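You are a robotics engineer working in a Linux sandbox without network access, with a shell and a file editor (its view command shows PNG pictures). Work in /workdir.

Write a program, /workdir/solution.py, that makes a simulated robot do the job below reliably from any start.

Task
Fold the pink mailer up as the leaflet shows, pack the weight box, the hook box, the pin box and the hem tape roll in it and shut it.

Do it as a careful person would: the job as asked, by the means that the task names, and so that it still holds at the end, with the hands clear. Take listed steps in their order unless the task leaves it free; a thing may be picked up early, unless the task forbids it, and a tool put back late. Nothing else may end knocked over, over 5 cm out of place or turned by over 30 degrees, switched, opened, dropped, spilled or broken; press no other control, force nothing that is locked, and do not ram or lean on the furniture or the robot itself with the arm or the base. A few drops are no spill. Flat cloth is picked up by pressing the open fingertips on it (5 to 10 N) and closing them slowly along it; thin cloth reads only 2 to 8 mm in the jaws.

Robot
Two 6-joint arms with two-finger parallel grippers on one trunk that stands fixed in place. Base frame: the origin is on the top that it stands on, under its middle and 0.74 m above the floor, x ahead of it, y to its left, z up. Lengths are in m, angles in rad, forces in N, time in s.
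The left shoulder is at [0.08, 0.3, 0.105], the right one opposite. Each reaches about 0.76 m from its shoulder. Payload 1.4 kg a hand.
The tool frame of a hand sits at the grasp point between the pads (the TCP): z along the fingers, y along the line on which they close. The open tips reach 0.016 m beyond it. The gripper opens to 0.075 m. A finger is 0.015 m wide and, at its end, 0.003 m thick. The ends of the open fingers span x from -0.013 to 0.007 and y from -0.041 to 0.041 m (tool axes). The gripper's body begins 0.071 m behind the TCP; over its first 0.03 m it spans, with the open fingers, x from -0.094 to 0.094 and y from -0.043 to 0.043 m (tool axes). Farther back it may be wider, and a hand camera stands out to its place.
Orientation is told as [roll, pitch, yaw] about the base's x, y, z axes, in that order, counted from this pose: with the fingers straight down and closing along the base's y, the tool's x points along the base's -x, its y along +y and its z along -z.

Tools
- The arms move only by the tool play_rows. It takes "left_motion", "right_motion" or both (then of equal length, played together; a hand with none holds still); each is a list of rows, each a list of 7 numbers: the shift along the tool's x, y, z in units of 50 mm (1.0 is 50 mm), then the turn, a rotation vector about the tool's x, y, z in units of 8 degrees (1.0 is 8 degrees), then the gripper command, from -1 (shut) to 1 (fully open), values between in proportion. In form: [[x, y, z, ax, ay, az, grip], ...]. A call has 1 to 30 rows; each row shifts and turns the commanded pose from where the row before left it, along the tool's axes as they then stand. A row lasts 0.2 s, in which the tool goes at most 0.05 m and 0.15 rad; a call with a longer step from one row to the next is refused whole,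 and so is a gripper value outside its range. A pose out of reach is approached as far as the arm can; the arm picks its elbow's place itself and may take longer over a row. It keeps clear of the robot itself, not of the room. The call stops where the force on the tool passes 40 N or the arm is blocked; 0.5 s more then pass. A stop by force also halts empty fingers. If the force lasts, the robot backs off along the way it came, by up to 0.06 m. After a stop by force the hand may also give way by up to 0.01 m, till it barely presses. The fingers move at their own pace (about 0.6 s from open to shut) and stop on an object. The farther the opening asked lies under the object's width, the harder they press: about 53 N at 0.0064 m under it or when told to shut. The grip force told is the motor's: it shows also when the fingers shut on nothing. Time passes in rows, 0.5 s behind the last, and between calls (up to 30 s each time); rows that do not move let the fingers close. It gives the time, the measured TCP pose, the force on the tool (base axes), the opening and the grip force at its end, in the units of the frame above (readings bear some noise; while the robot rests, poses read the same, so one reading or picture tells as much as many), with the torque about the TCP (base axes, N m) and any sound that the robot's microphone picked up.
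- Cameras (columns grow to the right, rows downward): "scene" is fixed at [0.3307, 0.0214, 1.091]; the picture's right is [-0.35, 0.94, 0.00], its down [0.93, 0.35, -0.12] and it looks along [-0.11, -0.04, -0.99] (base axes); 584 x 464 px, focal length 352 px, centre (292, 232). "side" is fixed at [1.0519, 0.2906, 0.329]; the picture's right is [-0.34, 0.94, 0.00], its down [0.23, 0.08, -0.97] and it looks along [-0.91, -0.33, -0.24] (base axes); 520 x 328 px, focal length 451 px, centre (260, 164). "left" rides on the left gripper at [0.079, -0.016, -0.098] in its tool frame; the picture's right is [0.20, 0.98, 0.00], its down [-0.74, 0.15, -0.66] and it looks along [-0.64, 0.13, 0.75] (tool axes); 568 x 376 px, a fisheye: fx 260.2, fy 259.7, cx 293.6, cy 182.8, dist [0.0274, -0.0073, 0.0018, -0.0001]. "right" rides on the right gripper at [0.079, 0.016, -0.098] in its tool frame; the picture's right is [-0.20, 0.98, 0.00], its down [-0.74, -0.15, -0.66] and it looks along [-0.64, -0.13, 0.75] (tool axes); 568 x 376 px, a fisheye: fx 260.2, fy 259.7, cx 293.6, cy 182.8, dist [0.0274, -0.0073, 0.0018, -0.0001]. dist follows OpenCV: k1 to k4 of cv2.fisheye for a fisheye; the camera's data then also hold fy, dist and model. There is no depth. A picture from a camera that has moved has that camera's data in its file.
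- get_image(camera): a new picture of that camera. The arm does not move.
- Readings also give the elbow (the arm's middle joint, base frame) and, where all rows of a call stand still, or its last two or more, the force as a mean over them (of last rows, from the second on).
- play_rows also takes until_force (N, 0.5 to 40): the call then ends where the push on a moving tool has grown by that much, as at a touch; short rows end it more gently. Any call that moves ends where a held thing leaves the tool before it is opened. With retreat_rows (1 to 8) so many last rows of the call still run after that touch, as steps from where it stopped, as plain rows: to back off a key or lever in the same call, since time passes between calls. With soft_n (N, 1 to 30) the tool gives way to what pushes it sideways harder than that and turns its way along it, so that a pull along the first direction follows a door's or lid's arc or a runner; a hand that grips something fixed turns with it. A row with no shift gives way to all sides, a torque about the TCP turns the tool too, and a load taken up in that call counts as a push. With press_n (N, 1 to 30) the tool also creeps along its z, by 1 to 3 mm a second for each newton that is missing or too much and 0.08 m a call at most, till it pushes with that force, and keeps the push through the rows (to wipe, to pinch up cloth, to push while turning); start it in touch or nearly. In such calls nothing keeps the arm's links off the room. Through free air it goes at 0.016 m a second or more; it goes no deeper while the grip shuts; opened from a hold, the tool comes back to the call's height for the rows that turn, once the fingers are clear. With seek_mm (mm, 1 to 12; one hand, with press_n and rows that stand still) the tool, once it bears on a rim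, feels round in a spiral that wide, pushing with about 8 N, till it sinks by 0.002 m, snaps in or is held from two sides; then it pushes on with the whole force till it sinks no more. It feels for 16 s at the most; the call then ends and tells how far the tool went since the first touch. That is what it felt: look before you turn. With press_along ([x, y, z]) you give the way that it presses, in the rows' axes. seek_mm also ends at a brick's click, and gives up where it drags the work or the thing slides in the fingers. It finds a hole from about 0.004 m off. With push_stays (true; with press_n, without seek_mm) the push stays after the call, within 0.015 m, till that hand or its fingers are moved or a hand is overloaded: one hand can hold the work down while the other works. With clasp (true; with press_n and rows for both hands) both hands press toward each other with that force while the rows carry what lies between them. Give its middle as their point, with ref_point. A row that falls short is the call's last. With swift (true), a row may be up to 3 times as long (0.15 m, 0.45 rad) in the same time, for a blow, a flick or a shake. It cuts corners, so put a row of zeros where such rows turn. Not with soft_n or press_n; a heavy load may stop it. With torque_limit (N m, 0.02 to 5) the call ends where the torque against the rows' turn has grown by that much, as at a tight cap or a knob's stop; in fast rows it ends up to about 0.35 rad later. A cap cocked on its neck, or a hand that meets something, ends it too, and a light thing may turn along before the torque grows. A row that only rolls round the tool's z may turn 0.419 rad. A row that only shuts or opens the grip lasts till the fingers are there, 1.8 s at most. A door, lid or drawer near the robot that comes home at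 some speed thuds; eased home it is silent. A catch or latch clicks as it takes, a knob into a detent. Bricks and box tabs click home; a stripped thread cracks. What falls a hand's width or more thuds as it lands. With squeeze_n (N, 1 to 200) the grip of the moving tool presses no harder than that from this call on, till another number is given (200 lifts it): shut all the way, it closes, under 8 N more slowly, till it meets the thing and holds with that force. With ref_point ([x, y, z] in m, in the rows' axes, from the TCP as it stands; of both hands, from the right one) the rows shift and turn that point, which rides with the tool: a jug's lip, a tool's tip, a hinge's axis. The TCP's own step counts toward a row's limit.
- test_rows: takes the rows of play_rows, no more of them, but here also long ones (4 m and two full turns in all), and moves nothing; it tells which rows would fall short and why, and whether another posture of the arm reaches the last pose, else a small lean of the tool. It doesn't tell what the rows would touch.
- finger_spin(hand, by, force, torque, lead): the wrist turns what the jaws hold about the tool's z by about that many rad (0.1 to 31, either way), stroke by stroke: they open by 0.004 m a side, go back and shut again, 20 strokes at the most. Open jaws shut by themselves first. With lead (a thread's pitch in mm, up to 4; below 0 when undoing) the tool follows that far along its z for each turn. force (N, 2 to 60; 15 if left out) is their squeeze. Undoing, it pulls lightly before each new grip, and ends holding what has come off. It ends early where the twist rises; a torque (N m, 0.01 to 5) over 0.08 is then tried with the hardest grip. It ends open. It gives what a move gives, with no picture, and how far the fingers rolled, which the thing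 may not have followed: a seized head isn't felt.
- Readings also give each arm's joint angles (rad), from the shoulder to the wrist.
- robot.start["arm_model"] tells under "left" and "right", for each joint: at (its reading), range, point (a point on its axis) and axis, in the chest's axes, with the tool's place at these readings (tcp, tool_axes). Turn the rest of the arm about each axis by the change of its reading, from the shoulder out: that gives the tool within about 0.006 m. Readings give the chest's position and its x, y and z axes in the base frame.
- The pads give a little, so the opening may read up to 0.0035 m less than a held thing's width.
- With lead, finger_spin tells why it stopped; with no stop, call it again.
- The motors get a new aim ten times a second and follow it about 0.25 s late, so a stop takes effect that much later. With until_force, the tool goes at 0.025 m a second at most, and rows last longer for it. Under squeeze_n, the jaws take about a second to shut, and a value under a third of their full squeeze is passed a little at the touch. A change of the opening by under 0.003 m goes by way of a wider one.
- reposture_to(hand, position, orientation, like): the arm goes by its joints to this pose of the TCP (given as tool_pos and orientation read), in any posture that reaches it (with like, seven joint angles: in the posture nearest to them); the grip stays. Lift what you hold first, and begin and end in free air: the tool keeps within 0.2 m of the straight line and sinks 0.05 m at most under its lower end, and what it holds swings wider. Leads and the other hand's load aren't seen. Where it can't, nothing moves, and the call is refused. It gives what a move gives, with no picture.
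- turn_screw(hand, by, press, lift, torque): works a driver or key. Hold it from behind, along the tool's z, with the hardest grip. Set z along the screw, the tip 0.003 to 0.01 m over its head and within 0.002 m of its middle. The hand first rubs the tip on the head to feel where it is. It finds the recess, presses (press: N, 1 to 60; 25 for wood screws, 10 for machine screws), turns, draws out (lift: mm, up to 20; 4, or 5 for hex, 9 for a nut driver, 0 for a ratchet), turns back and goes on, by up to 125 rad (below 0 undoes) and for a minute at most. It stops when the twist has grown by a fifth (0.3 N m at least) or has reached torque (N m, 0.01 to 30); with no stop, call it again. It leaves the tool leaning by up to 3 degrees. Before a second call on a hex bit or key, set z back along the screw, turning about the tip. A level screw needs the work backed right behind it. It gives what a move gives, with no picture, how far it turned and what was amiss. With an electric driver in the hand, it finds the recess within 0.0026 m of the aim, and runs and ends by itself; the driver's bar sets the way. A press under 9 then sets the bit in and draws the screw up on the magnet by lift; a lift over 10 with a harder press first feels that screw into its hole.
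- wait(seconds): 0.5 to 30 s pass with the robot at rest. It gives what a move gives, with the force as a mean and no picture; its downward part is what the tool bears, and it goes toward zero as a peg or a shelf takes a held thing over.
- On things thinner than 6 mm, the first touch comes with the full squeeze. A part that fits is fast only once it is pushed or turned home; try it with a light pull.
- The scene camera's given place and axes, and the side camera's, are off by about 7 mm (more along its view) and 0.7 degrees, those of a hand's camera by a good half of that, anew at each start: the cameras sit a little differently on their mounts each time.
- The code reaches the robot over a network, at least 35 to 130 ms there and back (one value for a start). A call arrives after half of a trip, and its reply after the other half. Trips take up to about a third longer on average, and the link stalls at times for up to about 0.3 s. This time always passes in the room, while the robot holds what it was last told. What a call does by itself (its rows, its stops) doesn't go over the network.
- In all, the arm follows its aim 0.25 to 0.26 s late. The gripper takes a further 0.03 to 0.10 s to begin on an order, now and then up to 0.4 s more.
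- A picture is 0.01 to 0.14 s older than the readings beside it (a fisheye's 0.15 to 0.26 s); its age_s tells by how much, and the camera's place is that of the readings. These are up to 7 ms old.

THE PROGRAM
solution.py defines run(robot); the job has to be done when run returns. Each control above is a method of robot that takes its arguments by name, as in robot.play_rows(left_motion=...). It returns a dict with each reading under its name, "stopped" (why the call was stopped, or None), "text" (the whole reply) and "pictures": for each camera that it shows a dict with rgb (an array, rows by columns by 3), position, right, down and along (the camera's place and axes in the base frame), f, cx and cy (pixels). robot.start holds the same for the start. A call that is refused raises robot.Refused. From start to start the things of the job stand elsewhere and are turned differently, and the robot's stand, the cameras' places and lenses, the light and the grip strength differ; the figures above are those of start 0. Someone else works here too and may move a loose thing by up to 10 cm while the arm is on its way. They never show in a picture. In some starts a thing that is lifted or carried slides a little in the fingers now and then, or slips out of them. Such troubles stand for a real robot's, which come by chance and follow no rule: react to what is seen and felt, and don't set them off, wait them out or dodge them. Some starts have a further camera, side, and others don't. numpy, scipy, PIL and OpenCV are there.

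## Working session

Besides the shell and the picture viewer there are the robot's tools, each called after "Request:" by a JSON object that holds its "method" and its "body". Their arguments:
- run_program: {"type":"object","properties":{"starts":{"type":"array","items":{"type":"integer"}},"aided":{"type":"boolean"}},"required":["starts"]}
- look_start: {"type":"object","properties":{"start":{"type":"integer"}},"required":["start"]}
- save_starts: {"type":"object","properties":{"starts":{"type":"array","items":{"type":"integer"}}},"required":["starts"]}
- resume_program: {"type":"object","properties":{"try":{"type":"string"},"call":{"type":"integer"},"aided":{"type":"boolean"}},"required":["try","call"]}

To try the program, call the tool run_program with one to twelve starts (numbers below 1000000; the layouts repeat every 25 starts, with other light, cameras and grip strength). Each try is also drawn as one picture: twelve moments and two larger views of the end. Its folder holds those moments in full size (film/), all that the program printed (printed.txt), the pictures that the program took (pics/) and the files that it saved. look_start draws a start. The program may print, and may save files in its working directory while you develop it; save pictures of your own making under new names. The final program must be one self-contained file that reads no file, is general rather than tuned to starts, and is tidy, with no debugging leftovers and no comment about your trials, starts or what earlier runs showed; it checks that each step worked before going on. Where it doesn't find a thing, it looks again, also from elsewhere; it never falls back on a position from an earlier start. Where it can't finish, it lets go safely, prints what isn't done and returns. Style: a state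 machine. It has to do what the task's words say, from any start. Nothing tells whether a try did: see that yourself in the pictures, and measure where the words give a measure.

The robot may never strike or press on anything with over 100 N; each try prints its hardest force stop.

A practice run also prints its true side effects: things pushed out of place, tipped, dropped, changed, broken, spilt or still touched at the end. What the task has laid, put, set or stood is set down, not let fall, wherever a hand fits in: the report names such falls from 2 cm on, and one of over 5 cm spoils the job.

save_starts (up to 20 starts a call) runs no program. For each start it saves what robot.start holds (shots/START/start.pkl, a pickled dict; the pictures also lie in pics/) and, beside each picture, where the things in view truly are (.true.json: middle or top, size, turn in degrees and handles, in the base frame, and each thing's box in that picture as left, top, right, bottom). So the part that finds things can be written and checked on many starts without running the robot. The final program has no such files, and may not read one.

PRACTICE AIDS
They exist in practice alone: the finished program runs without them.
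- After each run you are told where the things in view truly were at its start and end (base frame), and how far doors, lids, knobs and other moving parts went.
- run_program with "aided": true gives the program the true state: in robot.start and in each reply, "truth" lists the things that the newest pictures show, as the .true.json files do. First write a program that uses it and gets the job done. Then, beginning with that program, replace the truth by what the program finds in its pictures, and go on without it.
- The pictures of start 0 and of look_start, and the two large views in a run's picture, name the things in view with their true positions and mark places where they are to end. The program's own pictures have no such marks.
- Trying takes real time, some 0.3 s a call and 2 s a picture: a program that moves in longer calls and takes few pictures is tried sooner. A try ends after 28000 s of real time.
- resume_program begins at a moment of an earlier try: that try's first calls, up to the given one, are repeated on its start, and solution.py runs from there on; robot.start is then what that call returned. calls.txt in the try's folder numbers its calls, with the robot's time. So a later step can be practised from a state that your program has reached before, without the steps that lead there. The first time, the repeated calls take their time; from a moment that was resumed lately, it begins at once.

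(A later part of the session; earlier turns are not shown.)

```bash
cd /workdir/src; ls -la; wc -l [a-z]_*.py; cat final.sh; cat mk.sh; cat fk.sh
```

```text
total 1260
drwxr-xr-x 2 agent agent   4096 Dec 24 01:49 .
drwxr-xr-x 9 agent agent   4096 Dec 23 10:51 ..
-rw-r--r-- 1 agent agent   2606 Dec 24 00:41 a_geometry.py
-rw-r--r-- 1 agent agent    832 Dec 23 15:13 ang.py
-rw-r--r-- 1 agent agent   7383 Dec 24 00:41 b_arm.py
-rw-r--r-- 1 agent agent   5963 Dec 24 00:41 c_mailer.py
-rw-r--r-- 1 agent agent 272086 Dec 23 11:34 calib.pkl
-rw-r--r-- 1 agent agent 615312 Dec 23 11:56 calib2.pkl
-rw-r--r-- 1 agent agent  81095 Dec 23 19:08 camposes.pkl
-rw-r--r-- 1 agent agent  14778 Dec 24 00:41 d_motion.py
-rw-r--r-- 1 agent agent  21836 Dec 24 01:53 d_sight.py
-rw-r--r-- 1 agent agent   7251 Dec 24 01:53 d_things.py
-rw-r--r-- 1 agent agent   5039 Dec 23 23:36 dev_job.py
-rw-r--r-- 1 agent agent   5127 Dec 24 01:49 dev_rig.py
-rw-r--r-- 1 agent agent   6164 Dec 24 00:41 e_plan.py
-rw-r--r-- 1 agent agent  15931 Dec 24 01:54 f_job.py
-rw-r--r-- 1 agent agent   4034 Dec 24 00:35 fake.py
-rwxr-xr-x 1 agent agent    149 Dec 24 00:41 final.sh
-rwxr-xr-x 1 agent agent    547 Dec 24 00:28 fk.sh
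-rw-r--r-- 1 agent agent  41865 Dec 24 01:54 g_job.py
-rw-r--r-- 1 agent agent    711 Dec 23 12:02 lg.py
-rw-r--r-- 1 agent agent   1183 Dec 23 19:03 lib.py
-rwxr-xr-x 1 agent agent    825 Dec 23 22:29 mk.sh
-rwxr-xr-x 1 agent agent    279 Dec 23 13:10 o.sh
-rwxr-xr-x 1 agent agent    656 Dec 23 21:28 oo.sh
-rw-r--r-- 1 agent agent      0 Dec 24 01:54 out.txt
-rw-r--r-- 1 agent agent    788 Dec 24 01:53 pv.py
-rw-r--r-- 1 agent agent   1006 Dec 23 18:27 t.py
-rw-r--r-- 1 agent agent    520 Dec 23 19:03 t1.py
-rw-r--r-- 1 agent agent    776 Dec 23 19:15 t10.py
-rw-r--r-- 1 agent agent   1955 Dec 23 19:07 t2.py
-rw-r--r-- 1 agent agent    457 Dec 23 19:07 t3.py
-rw-r--r-- 1 agent agent   1970 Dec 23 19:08 t4.py
-rw-r--r-- 1 agent agent   2461 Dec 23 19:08 t5.py
-rw-r--r-- 1 agent agent   2008 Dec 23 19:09 t6.py
-rw-r--r-- 1 agent agent    756 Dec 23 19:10 t7.py
-rw-r--r-- 1 agent agent   1051 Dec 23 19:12 t8.py
-rw-r--r-- 1 agent agent   1193 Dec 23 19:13 t9.py
-rw-r--r-- 1 agent agent   2303 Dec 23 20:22 te.py
-rw-r--r-- 1 agent agent   1396 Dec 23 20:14 tl.py
-rw-r--r-- 1 agent agent   4593 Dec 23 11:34 v0.py
-rw-r--r-- 1 agent agent    693 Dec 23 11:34 v1.py
-rw-r--r-- 1 agent agent   1863 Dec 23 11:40 v2.py
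-rw-r--r-- 1 agent agent   2034 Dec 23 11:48 v3.py
-rw-r--r-- 1 agent agent    219 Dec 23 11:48 v4.py
-rw-r--r-- 1 agent agent   1780 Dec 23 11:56 v5.py
-rw-r--r-- 1 agent agent   1879 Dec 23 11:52 x1.py
-rw-r--r-- 1 agent agent   1258 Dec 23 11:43 x2.py
-rw-r--r-- 1 agent agent   1330 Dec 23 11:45 x3.py
-rw-r--r-- 1 agent agent     86 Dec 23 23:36 x4.py
-rw-r--r-- 1 agent agent     84 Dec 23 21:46 x5.py
-rw-r--r-- 1 agent agent    165 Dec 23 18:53 x6.py
-rw-r--r-- 1 agent agent    153 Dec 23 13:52 x7.py
   105 a_geometry.py
   148 b_arm.py
   134 c_mailer.py
   296 d_motion.py
   365 d_sight.py
   141 d_things.py
   123 e_plan.py
   304 f_job.py
   775 g_job.py
  2391 total
#!/bin/bash
# the clean program
cd /workdir/src; cat [a-z]_*.py | grep -v '#DEV$' > ${1:-../solution.py}; python3 -m py_compile ${1:-../solution.py}
#!/bin/bash
# mk.sh xN.py [RUN CALL]...
cd /workdir/src; cat [a-z]_*.py dev_rig.py dev_job.py $1 > ../solution.py; shift
[ -n "$1" ] && python3 - "$@" >> ../solution.py <<'EOP'
import sys,pickle,glob,numpy as np
print('STATES = []')
for run,n in zip(sys.argv[1::2],sys.argv[2::2]):
    L=pickle.load(open(glob.glob(f'../runs/{run}*/log.pkl')[0],'rb')); e=[e for e in L if e['n']==int(n)][0]
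    e['state']['job']['mailer']=[x for x in L if x['n']==int(n)+1][0]['state']['job']['mailer']
    lens={c:{**{k:np.asarray(v).tolist() for k,v in d.items() if k!='rgb'},'shape':list(np.shape(d['rgb']))} for c,d in L[0]['r']['pictures'].items()}
    print('STATES.append(',repr({**e['state'],'lens':lens,'last':{k:np.asarray(v).tolist() for k,v in e['last'].items() if k!='arm_model'}}),')')
EOP
python3 -m py_compile ../solution.py
#!/bin/bash
# dry-run several starts, two at a time; show only what is odd
cd /workdir/src; printf '%s\n' "$@" | OMP_NUM_THREADS=1 xargs -P2 -I{} sh -c 'python3 fake.py {} > /tmp/fake_{}.txt 2>&1'
for n in "$@"; do awk '/^[a-z]/{s=$0} /FAKE|^  [a-z]|Error|line [0-9]|LEFT|robot time/{print "  " s ": " $0} /^   (station|stroke|hold|press|grip|backstop|way|carry|legs)/{c=($1=="station"||$1=="stroke")?$3:($1=="grip")?$(NF-2):$2; if (c>70+60*($1=="legs")) print "  " s ":" substr($0,1,60)}' /tmp/fake_$n.txt | sed -E 's/ +/ /g' | cut -c1-150; done
```

```bash
cd /workdir/src; cat a_geometry.py b_arm.py d_motion.py
```

```text
"""Fold the pink mailer, pack the four sewing notions into it and shut it.

Lengths are in millimetres and converted only where the robot is called.
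"""
import re
from contextlib import suppress

import cv2
import numpy as np
from scipy.spatial.transform import Rotation

SIDES = ('left', 'right')
OTHER = {'left': 'right', 'right': 'left'}
EX, EY, EZ = np.eye(3)
DOWN = np.diag([-1.0, 1.0, -1.0])


class Trouble(Exception):
    """A step could not be carried out."""


class Slipped(Trouble):
    """What a hand held has left it."""


# ---------------------------------------------------------------- geometry

def vec(*values):
    return np.array(values, float)


def unit(v):
    v = np.asarray(v, float)
    return v / np.linalg.norm(v)


def sind(degrees):
    return np.sin(np.radians(degrees))


def cosd(degrees):
    return np.cos(np.radians(degrees))


def wrap(degrees):
    return (degrees + 180) % 360 - 180


def turn(rotation_vector):
    return cv2.Rodrigues(np.asarray(rotation_vector, float))[0]


def turn_vector(matrix):
    return Rotation.from_matrix(matrix).as_rotvec()


def about(axis, degrees):
    return turn(np.asarray(axis, float) * np.radians(degrees))


def about_axis(index, radians):
    """Rotations about the x, y or z axis for an array of angles."""
    radians = np.asarray(radians, float)
    i, j = (index + 1) % 3, (index + 2) % 3
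    out = np.zeros(radians.shape + (3, 3))
    out[..., index, index] = 1
    out[..., i, i] = out[..., j, j] = np.cos(radians)
    out[..., j, i] = np.sin(radians)
    out[..., i, j] = -np.sin(radians)
    return out


def lean(heading, tilt, camera):
    """Tool axes with the fingers tilted from straight down toward a heading.

    Before the tilt, the hand's camera stands out toward the heading `camera`.
    """
    return about([sind(heading), -cosd(heading), 0], tilt) @ about(EZ, camera + 180) @ DOWN


class Frame:
    """A rigid placement: axes R and origin p."""

    def __init__(self, R=np.eye(3), p=(0, 0, 0)):
        self.R, self.p = np.array(R, float), np.array(p, float)

    @staticmethod
    def flat(x, y, yaw):
        return Frame(about(EZ, yaw), (x, y, 0))

    @property
    def yaw(self):
        return np.degrees(np.arctan2(self.R[1, 0], self.R[0, 0]))

    def __call__(self, points):
        return np.asarray(points, float) @ self.R.T + self.p

    def __matmul__(self, other):
        return Frame(self.R @ other.R, self(other.p))

    def inverse(self):
        return Frame(self.R.T, -self.R.T @ self.p)

    def local(self, points):
        return (np.asarray(points, float) - self.p) @ self.R


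# ---------------------------------------------------------------- the arms
# Joints: heading, shoulder, elbow, wrist pitch, wrist yaw, roll.

BASE = {'left': vec(60, 300, 0), 'right': vec(60, -300, 0)}
MIRROR = {'left': -1, 'right': 1}
SHOULDER = vec(20, 0, 105)
UPPER_ARM = 264.0
FOREARM = vec(-60, 0, 245)
WRIST = 74.0
HAND = vec(44, 0, 166)
LOW = vec(-2.1, -1.53, 0.04, -1.535, -1.535, -2.059)
HIGH = vec(2.1, 2.05, 3.05, 1.535, 1.535, 2.059)
STIFFNESS = vec(80, 80, 80, 10, 10, 10) * 1000
DRAG = np.radians([0.22, 0.5, 0.5, 0.4, 0.38, 0.4])
FULL_GAP = 75.0
TIP = vec(-1, 0, 16)
POST_RADIUS = 32.0
POST_APART, ARMS_APART = 11.0, 17.0
FEET = [(Frame(p=base), vec(-42, -99, -100), vec(42, 99, 57)) for base in BASE.values()]


def link_frames(side, joints):
    """Axes and origins of turret, upper arm, forearm, wrist and tool."""
    q = np.atleast_2d(joints)
    turret = about_axis(2, q[:, 0])
    upper, fore, wrist = (turret @ about_axis(1, q[:, 1:k].sum(1)) for k in (2, 3, 4))
    tool = wrist @ about_axis(0, q[:, 4]) @ about_axis(2, q[:, 5])
    shoulder = BASE[side] + turret @ SHOULDER
    elbow = shoulder + upper[:, :, 2] * UPPER_ARM
    pitch = elbow + fore @ FOREARM
    tcp = pitch + wrist[:, :, 2] * WRIST + tool @ HAND
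    return [(turret, shoulder), (upper, shoulder), (fore, elbow), (wrist, pitch), (tool, tcp)]


def tool_frame(side, joints):
    R, p = link_frames(side, joints)[-1]
    return Frame(R[0], p[0])


def joint_axes(side, joints):
    """For each posture, the direction of each joint's axis and a point on it, and the fingertips' place."""
    _, (upper, shoulder), (_, elbow), (wrist, pitch), (tool, tcp) = link_frames(side, joints)
    centre, level = pitch + wrist[:, :, 2] * WRIST, upper[:, :, 1]
    return (np.stack([0 * level + EZ, level, level, level, wrist[:, :, 0], tool[:, :, 2]], 1),
            np.stack([0 * level + BASE[side], shoulder, elbow, pitch, centre, centre], 1), tcp + tool @ TIP)


def tip_motion(side, joints):
    """For each posture, how the fingertips move with each joint (6 by 3)."""
    axes, places, tips = joint_axes(side, joints)
    return np.cross(axes, tips[:, None] - places)


def straining(side, joints, push):
    """The joints to ask for so that the soft arm, held at these, pushes with a force."""
    return joints + np.reshape(tip_motion(side, joints) @ push / STIFFNESS, np.shape(joints))


def wrist_reach(joints):
    """How far out from the arm's foot the wrist's centre is."""
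    q = np.cumsum(np.atleast_2d(joints)[:, 1:4], 1)
    return (SHOULDER[0] + UPPER_ARM * np.sin(q[:, 0]) + FOREARM[2] * np.sin(q[:, 1]) + FOREARM[0] * np.cos(q[:, 1])
            + WRIST * np.sin(q[:, 2]))


def solve_joints(side, R, p):
    """Joints for tool poses, and how far (rad) each posture is inside the limits."""
    R, p = np.reshape(R, (-1, 3, 3)), np.reshape(p, (-1, 3))
    centre = p - R @ HAND - BASE[side]
    heading = np.arctan2(centre[:, 1], centre[:, 0])
    local = about_axis(2, -heading) @ R
    pitch = np.arctan2(local[:, 0, 2], local[:, 2, 2])
    pitch = (pitch + 1) % (2 * np.pi) - 1
    yaw = -np.arcsin(np.clip(local[:, 1, 2], -1, 1))
    rest = about_axis(0, -yaw) @ about_axis(1, -pitch) @ local
    roll = np.arctan2(rest[:, 1, 0], rest[:, 0, 0])
    out = np.hypot(centre[:, 0], centre[:, 1]) - WRIST * np.sin(pitch) - SHOULDER[0]
    up = centre[:, 2] - WRIST * np.cos(pitch) - SHOULDER[2]
    fore = np.linalg.norm(FOREARM)
    cosine = (out ** 2 + up ** 2 - UPPER_ARM ** 2 - fore ** 2) / (2 * UPPER_ARM * fore)
    bend = np.arccos(np.clip(cosine, -1, 1))
    shoulder = np.arctan2(out, up) - np.arctan2(fore * np.sin(bend), UPPER_ARM + fore * np.cos(bend))
    elbow = bend + np.arctan2(-FOREARM[0], FOREARM[2])
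    q = np.column_stack([heading, shoulder, elbow, pitch - shoulder - elbow, yaw, roll])
    room = np.minimum(q - LOW, HIGH - q).min(1)
    return q, np.min([room, 2 * (0.97 - cosine), (np.hypot(centre[:, 0], centre[:, 1]) - 70) / 200], 0)


def finger_balls():
    balls = []
    for z, thick, back in ((13, 4, -8), (7, 5, -12), (0, 6, -19), (-8, 7, -27), (-17, 10, -36),
                           (-28, 14, -47), (-41, 19, -60), (-56, 26, -82)):
        r = thick / 2
        count = int(np.ceil((7 - back - thick) / max(1.3 * thick, 9))) + 1
        balls += [(x, r, z, r) for x in np.linspace(back + r, 7 - r, count)]
    return np.array(balls + [(-86, 9, -65, 9), (-86, 20, -65, 9), (-1, 20, -65, 8)], float)


FINGER = finger_balls()
PALM = np.array([(x, y, -83, 14) for x in (-81, -56, -31, -7) for y in (-30, 0, 30)]
                + [(-44, 0, -115, 31), (-44, 0, -148, 32), (-82, 0, -108, 17)], float)
CAMERA = np.array([(x, 0.12 * x + 5, -118, 8) for x in (-2, 14, 30, 46, 62)] + [(86, 17, -110, 19)], float)
LINKS = [np.array(balls, float) for balls in (
    [(-20, 0, -80, 40), (-15, 0, -40, 40), (0, 18, 0, 38), (0, -18, 0, 38)],
    [(0, 0, z, 36) for z in (45, 90, 135, 180, 222)] + [(0, 16, 264, 38), (0, -16, 264, 38)],
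    [(-40, 0, 25, 40)] + [(-60, 0, z, 33) for z in (60, 105, 150, 195)] + [(-60, 12, 245, 35), (-60, -12, 245, 35)],
    [(-20, 0, 35, 34), (-45, 0, 74, 35), (-5, 0, 70, 33)])]
FINGER_COUNT = 2 * len(FINGER)
HAND_COUNT = FINGER_COUNT + len(PALM) + len(CAMERA)
RADII = np.concatenate([part[:, 3] for part in [FINGER, FINGER, PALM, CAMERA] + LINKS])
MARGINS = np.concatenate([0.17 * (TIP[2] - FINGER[:, 2])] * 2 + [np.full(len(RADII) - FINGER_COUNT, 15.0)])
MOVING = np.r_[0:HAND_COUNT, HAND_COUNT + len(LINKS[0]):len(RADII)]
BEHIND_HAND = MOVING[HAND_COUNT:]
OUTER = np.flatnonzero(np.r_[np.tile(np.isin(FINGER[:, 2], (13, -17, -41, -56)), 2), np.ones(len(RADII) - FINGER_COUNT)])


def hand_balls(side, gaps):
    """Centres, in the tool's frame, of the balls that stand for a hand, for each finger gap."""
    finger = FINGER[:, :3] + np.reshape(gaps, (-1, 1, 1)) / 2 * EY
    fixed = np.vstack([PALM[:, :3], CAMERA[:, :3] * [1, MIRROR[side], 1]])
    return np.concatenate([finger, finger * [1, -1, 1], np.broadcast_to(fixed, (len(finger),) + fixed.shape)], 1)


def arm_balls(side, joints, gaps):
    """Centres of the balls that stand for an arm, for each posture."""
    frames = link_frames(side, joints)
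    parts = [hand_balls(side, gaps)] + [link[:, :3] for link in LINKS]
    return np.concatenate([part @ R.transpose(0, 2, 1) + p[:, None]
                           for part, (R, p) in zip(parts, frames[-1:] + frames[:-1])], 1)


def ball_gaps(a, a_radii, b, b_radii):
    """The least gap between two sets of balls, for each posture."""
    square = (a ** 2).sum(-1)[..., :, None] + (b ** 2).sum(-1)[..., None, :] - 2 * a @ np.swapaxes(b, -1, -2)
    return (np.sqrt(np.maximum(square, 0)) - a_radii[:, None] - b_radii).min((-1, -2))


def robot_gaps(balls, other_balls=None):
    """The least gap to the camera post, the arm's own turret and the other arm's postures."""
    balls, radii = balls[:, OUTER], RADII[OUTER]
    post = (np.hypot(balls[..., 0], balls[..., 1]) - radii - POST_RADIUS - POST_APART).min(-1)
    hand, turret = OUTER < HAND_COUNT, (OUTER >= HAND_COUNT) & (OUTER < HAND_COUNT + len(LINKS[0]) + len(LINKS[1]))
    gaps = np.minimum(post, ball_gaps(balls[:, hand], radii[hand], balls[:, turret], radii[turret]))
    for other in () if other_balls is None else other_balls:
        gaps = np.minimum(gaps, ball_gaps(balls, radii, other[..., OUTER, :], radii) - ARMS_APART)
    return gaps


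# ---------------------------------------------------------------- moving

ROW_TURN = 0.115
FAST, STEADY, SLOW = 38.0, 10.0, 4.0


class Aim:
    """A tool pose to pass through, with the finger gap, the pace (mm a row) and the fingertips' push (N)."""

    def __init__(self, pose, gap, step=STEADY, push=(0, 0, 0)):
        self.pose, self.gap, self.step, self.push = pose, gap, step, np.array(push, float)

    def moved(self, change):
        return Aim(change @ self.pose, self.gap, self.step, change.R @ self.push)


def between(start, end, share):
    """The tool pose a share of the way from one to another, the fingertips going straight."""
    R = start.R @ turn(turn_vector(start.R.T @ end.R) * share)
    return Frame(R, start(TIP) * (1 - share) + end(TIP) * share - R @ TIP)


def row_count(start, end, step, swing=ROW_TURN):
    distance = max(np.linalg.norm(end.p - start.p), np.linalg.norm(end(TIP) - start(TIP)))
    return max(1, int(np.ceil(max(distance / step, np.linalg.norm(turn_vector(start.R.T @ end.R)) / swing))))


def rows_needed(last, aim):
    return max(row_count(last.pose, aim.pose, aim.step), int(np.linalg.norm(aim.push - last.push) / 3))


def blend(last, aim, count):
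    return [Aim(between(last.pose, aim.pose, share), last.gap + (aim.gap - last.gap) * share, aim.step,
                last.push + (aim.push - last.push) * share) for share in np.arange(1, count + 1) / count]


def joint_line(a, b, step=0.07):
    return np.linspace(a, b, int(np.abs(b - a).max() / step) + 2)


def joint_length(chain):
    return np.abs(np.diff(chain, axis=0)).max(1).sum()


def joints_of(side, pose):
    return solve_joints(side, pose.R, pose.p)[0][0]


class Rig:
    """The two arms. Poses are true ones: the joints' bias, drag and give are made up for."""

    def __init__(self, robot):
        self.robot = robot
        self.reply = robot.start
        self.bias = {side: np.zeros(6) for side in SIDES}
        self.foot = {side: Frame() for side in SIDES}
        self.slack = {side: np.zeros(6) for side in SIDES}
        self.clicks = 0
        self.sent, self.told = {}, {}
        for side in SIDES:
            self.take_over(side, min(FULL_GAP, self.gap(side)))
        self.random = np.random.default_rng(0)

    def take_over(self, side, gap):
        self.sent[side] = self.read(side)
        self.told[side] = Aim(self.pose(side), gap)

    def correct(self, side, bias, shift):
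        """Take an arm's joints and foot to be off by so much; the arm stays where it is."""
        told = self.told[side]
        joints = joints_of(side, self.foot[side].inverse() @ told.pose) + bias - self.bias[side]
        self.bias[side], self.foot[side] = bias, Frame(p=shift)
        self.told[side] = Aim(self.foot[side] @ tool_frame(side, joints), told.gap, told.step, told.push)

    def read(self, side):
        R = Rotation.from_euler('xyz', self.reply[f'{side}_orientation']).as_matrix() @ DOWN
        return Frame(R, 1000 * np.array(self.reply[f'{side}_tool_pos']))

    def gap(self, side):
        return 1000 * self.reply[f'{side}_finger_gap']

    def joints(self, side):
        return joints_of(side, self.read(side)) + self.bias[side]

    def pose(self, side):
        return self.foot[side] @ tool_frame(side, self.joints(side))

    def balls(self, side):
        """The arm where it is and where it has been sent."""
        return arm_balls(side, [self.joints(side), joints_of(side, self.sent[side])], [self.gap(side)] * 2)

    def call(self, name, **arguments):
        try:
            reply = getattr(self.robot, name)(**arguments)
        except self.robot.Refused as refusal:
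            raise Trouble(f'{name} was refused: {refusal}')
        self.clicks += str(reply.get('heard')).count('click')
        return reply

    def rest(self, seconds=0.5):
        self.reply = self.call('wait', seconds=seconds)

    def rows(self, side, way):
        """One aim for each row of a way."""
        return [row for last, aim in zip([self.told[side]] + way, way) for row in blend(last, aim, rows_needed(last, aim))]

    def paired_rows(self, aims):
        """Rows that bring both hands to their aims at the same time."""
        count = max(rows_needed(self.told[side], aim) for side, aim in aims.items())
        return {side: blend(self.told[side], aim, count) for side, aim in aims.items()}

    def command(self, side, aim):
        """The pose to ask for so that the soft, dragging joints come to rest at the aim."""
        q, last = (joints_of(side, self.foot[side].inverse() @ pose) for pose in (aim.pose, self.told[side].pose))
        self.slack[side] = np.clip(self.slack[side] + 3 * (q - last) / DRAG, -1, 1)
        self.told[side] = aim
        return tool_frame(side, np.clip(straining(side, q, aim.push) - self.bias[side] + DRAG * self.slack[side], LOW, HIGH))

    def motions(self, path):
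        """The robot's rows that lead through the commanded poses of one hand or both."""
        motions = {}
        for side, goals in path.items():
            steps = [last.inverse() @ goal.pose for last, goal in zip([self.sent[side]] + [goal.pose for goal in goals], goals)]
            motions[f'{side}_motion'] = [[*(step.p / 50).tolist(), *(np.degrees(turn_vector(step.R)) / 8).tolist(),
                                          float(np.clip(2 * goal.gap / FULL_GAP - 1, -1, 1))] for step, goal in zip(steps, goals)]
        return motions

    def own_gaps(self, side, path, shift=0.0):
        """How near the robot itself each of a hand's commanded poses comes."""
        def balls(hand):
            goals = path.get(hand, [Aim(self.sent[hand], self.gap(hand))])
            places = np.array([goal.pose.p for goal in goals]) + shift * (hand == side)
            return arm_balls(hand, solve_joints(hand, [goal.pose.R for goal in goals], places)[0], [goal.gap for goal in goals])

        return robot_gaps(balls(side), [balls(OTHER[side])])

    def eased(self, path):
        """The commanded poses, drawn a little away from the robot itself where it would not come so near."""
        for _ in range(5):
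            gaps = {side: self.own_gaps(side, path) for side in path}
            verdict = self.call('test_rows', **self.motions(path)) if min(map(min, gaps.values())) < 26 else ()
            short = [side for side in path if f'{side} hand would fall short' in verdict]
            if not short:
                return path
            print('   eased', short, {s: round(g.min()) for s, g in gaps.items()})  #DEV
            for side in short:
                slopes = np.column_stack([self.own_gaps(side, path, axis) - gaps[side] for axis in np.eye(3)])
                lacks = np.maximum(0, gaps[side].min() + 4 - gaps[side])
                path[side] = [Aim(Frame(p=unit(slope + EZ * 1e-6) * lack) @ goal.pose, goal.gap)
                              for goal, slope, lack in zip(path[side], slopes, lacks)]
        raise Trouble('an arm would come too near the robot')

    def play(self, rows, loose=False, **options):
        """Play rows of aims for one hand or both; the shorter list waits at its end.

        With `loose`, card that slides out from between the fingers is no reason to give up.
        """
        told, last, steps = dict(self.told), dict(self.sent), []
        for k in range(max(map(len, rows.values()))):
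            aims = {side: some[min(k, len(some) - 1)] for side, some in rows.items()}
            goals = {side: self.command(side, aim) for side, aim in aims.items()}
            for left in range(max(row_count(last[side], goals[side], 45, 0.147) for side in rows), 0, -1):
                last = {side: between(last[side], goals[side], 1 / left) for side in rows}
                steps.append((aims, last))
        self.told = told
        for first in range(0, len(steps), 30):
            part = steps[first:first + 30]
            path = self.eased({side: [Aim(poses[side], aims[side].gap) for aims, poses in part] for side in rows})
            self.reply = self.call('play_rows', **self.motions(path), **options)
            short = next((text for key, text in self.reply.items() if 'out of reach' in key), None)
            row = int(re.search(r'\d+', short).group()) - 1 if short else -1
            self.told.update(part[row][0])
            self.sent.update({side: goals[row].pose for side, goals in path.items()})
            why = self.reply['stopped']
            for side in SIDES if why else ():
                self.take_over(side, self.told[side].gap)
            if why and 'left the tool' in why and loose:
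                return self.play(self.paired_rows(steps[-1][0]), loose, **options)
            if why or short:
                raise (Slipped if 'left the tool' in str(why) else Trouble)(f'the arm was held up: {why or short}')

    def move(self, side, way, **options):
        self.play({side: self.rows(side, way)}, **options)

    def load(self, side):
        """The push (N) that would explain how far the fingertips are from where they were sent."""
        q = self.joints(side)
        torque = (joints_of(side, self.sent[side]) + self.bias[side] - q) * STIFFNESS
        noise = DRAG * STIFFNESS
        motion = tip_motion(side, q)[0]
        return np.linalg.lstsq(motion / noise[:, None], torque / noise, rcond=None)[0]

    def lag(self, side):
        """How far the fingertips are short of their aim."""
        return self.told[side].pose(TIP) - self.pose(side)(TIP)

    def push_for(self, side, shift):
        """The push (N) that bends the arm so that the fingertips shift that far."""
        motion = tip_motion(side, self.joints(side))[0]
        return np.linalg.solve(motion.T @ (motion / STIFFNESS[:, None]), shift)

    def follow(self, stages, resting=None, most=6.0):
        """Pass through stages of aims, pushing up to `most` newtons harder where the fingertips lag.

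        The `resting` hand bears on something firm, so its height is left alone.
        """
        extra = dict.fromkeys(SIDES, np.zeros(3))
        for aims in stages:
            for _ in range(3):
                self.play(self.paired_rows({side: Aim(aim.pose, aim.gap, aim.step, aim.push + extra[side])
                                            for side, aim in aims.items()}), True)
                lags = {side: self.lag(side) * [1, 1, side != resting] for side in aims}
                self.watch(lags, extra)  #DEV
                for side, lag in lags.items():
                    push = extra[side] + 0.7 * self.push_for(side, lag)
                    extra[side] = push * min(1, most / (np.linalg.norm(push) + 1e-9))
                if max(map(np.linalg.norm, lags.values())) < 4.5:
                    break

    def clearance(self, side, joints, gap, blocks, other):
        """Gaps to the table and the things on it, and to the robot, for each posture."""
        balls = arm_balls(side, joints, gap)
        things = block_gaps(balls[:, MOVING], RADII[MOVING], blocks)
        return things, robot_gaps(balls, other)

    def route(self, side, start, goal, gap, blocks, margin):
        """Postures that lead through free air from one posture to another, by a narrower way if need be."""
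        other = self.balls(OTHER[side])
        ends = self.clearance(side, np.array([start, goal]), gap, blocks, other)

        def advance(a, b):
            """The last posture on the straight way that is reached freely."""
            q = joint_line(a, b)
            away = [np.abs(q - end).max(1) * 40 for end in (start, goal)]
            free = wrist_reach(q) > min(85, wrist_reach([start, goal]).min() - 1)
            for gaps, at_ends, wanted in zip(self.clearance(side, q, gap, blocks, other), ends, (margin, 25.0)):
                free &= gaps >= np.minimum(wanted, np.minimum(at_ends[0] + away[0], at_ends[1] + away[1]) - 2)
            return b if free.all() else q[max(0, free.argmin() - 1)]

        def shifted(q, shifts):
            pose = tool_frame(side, q)
            moved, room = solve_joints(side, [pose.R] * len(shifts), pose.p + np.array(shifts))
            return list(np.clip(moved, LOW + 0.03, HIGH - 0.03)[room > -0.3])

        def shortened(chain):
            if len(chain) < 3:
                return chain
            k = next((k for k in range(len(chain) - 1, 1, -1) if advance(chain[0], chain[k]) is chain[k]), 1)
            return chain[:1] + shortened(chain[k:])

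        if advance(start, goal) is goal:
            return [start, goal]
        trees = []
        for end in (start, goal):
            back = -tool_frame(side, end).R[:, 2]
            ways = [way * reach for reach in (40, 90, 150) for way in (EZ, back, unit(EZ + back))]
            trees.append([[end]] + [[end, q] for q in shifted(end, ways) if advance(end, q) is q])
        joined = sorted(((a, b) for a in trees[0] for b in trees[1]), key=lambda pair: joint_length(pair[0] + pair[1][::-1]))
        for a, b in joined[1:40]:
            if advance(a[-1], b[-1]) is b[-1]:
                return a + b[::-1]
        for attempt in range(400):
            via = start + (goal - start) * self.random.uniform(size=6) + self.random.normal(size=6) * 0.4
            via = np.clip(via - vec(0, 0.25, 0.2, 0, 0, 0), np.maximum(LOW + 0.1, vec(-3, -0.5, 0.9, -3, -3, -3)), HIGH - 0.1)
            chains = {}
            for k in (attempt % 2, 1 - attempt % 2):
                nearest = min(trees[k], key=lambda chain: np.abs(chain[-1] - via).sum())
                aim, via = via, advance(nearest[-1], via)
                chains[k] = nearest + [via]
                if np.abs(via - nearest[-1]).max() > 0.03:
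                    trees[k].append(chains[k])
            if via is aim:
                return shortened(chains[0] + chains[1][-2::-1])
        if margin > 8:
            return self.route(side, start, goal, gap, blocks, margin / 2)
        raise Trouble(f'no free way for the {side} arm')

    def travel_rows(self, side, goal, gap, blocks, margin=18.0):
        last = self.told[side].pose
        (start, end), room = solve_joints(side, [last.R, goal.R], [last.p, goal.p])
        if room[1] < 0:
            raise Trouble(f'a pose is out of the {side} arm\'s reach')
        chain = self.route(side, np.clip(start, LOW + 0.01, HIGH - 0.01), end, gap, blocks, margin)
        way = []
        for a, b in zip(chain, chain[1:]):
            fine = [tool_frame(side, q) for q in joint_line(a, b, 0.015)]
            for here, ahead in zip(fine, fine[1:] + [None]):
                if ahead is None or row_count(last, ahead, FAST) > 1:
                    way.append(Aim(here, gap, FAST))
                    last = here
        return self.rows(side, way)

    def travel(self, side, goal, gap, blocks, margin=18.0):
        self.play({side: self.travel_rows(side, goal, gap, blocks, margin)})
```

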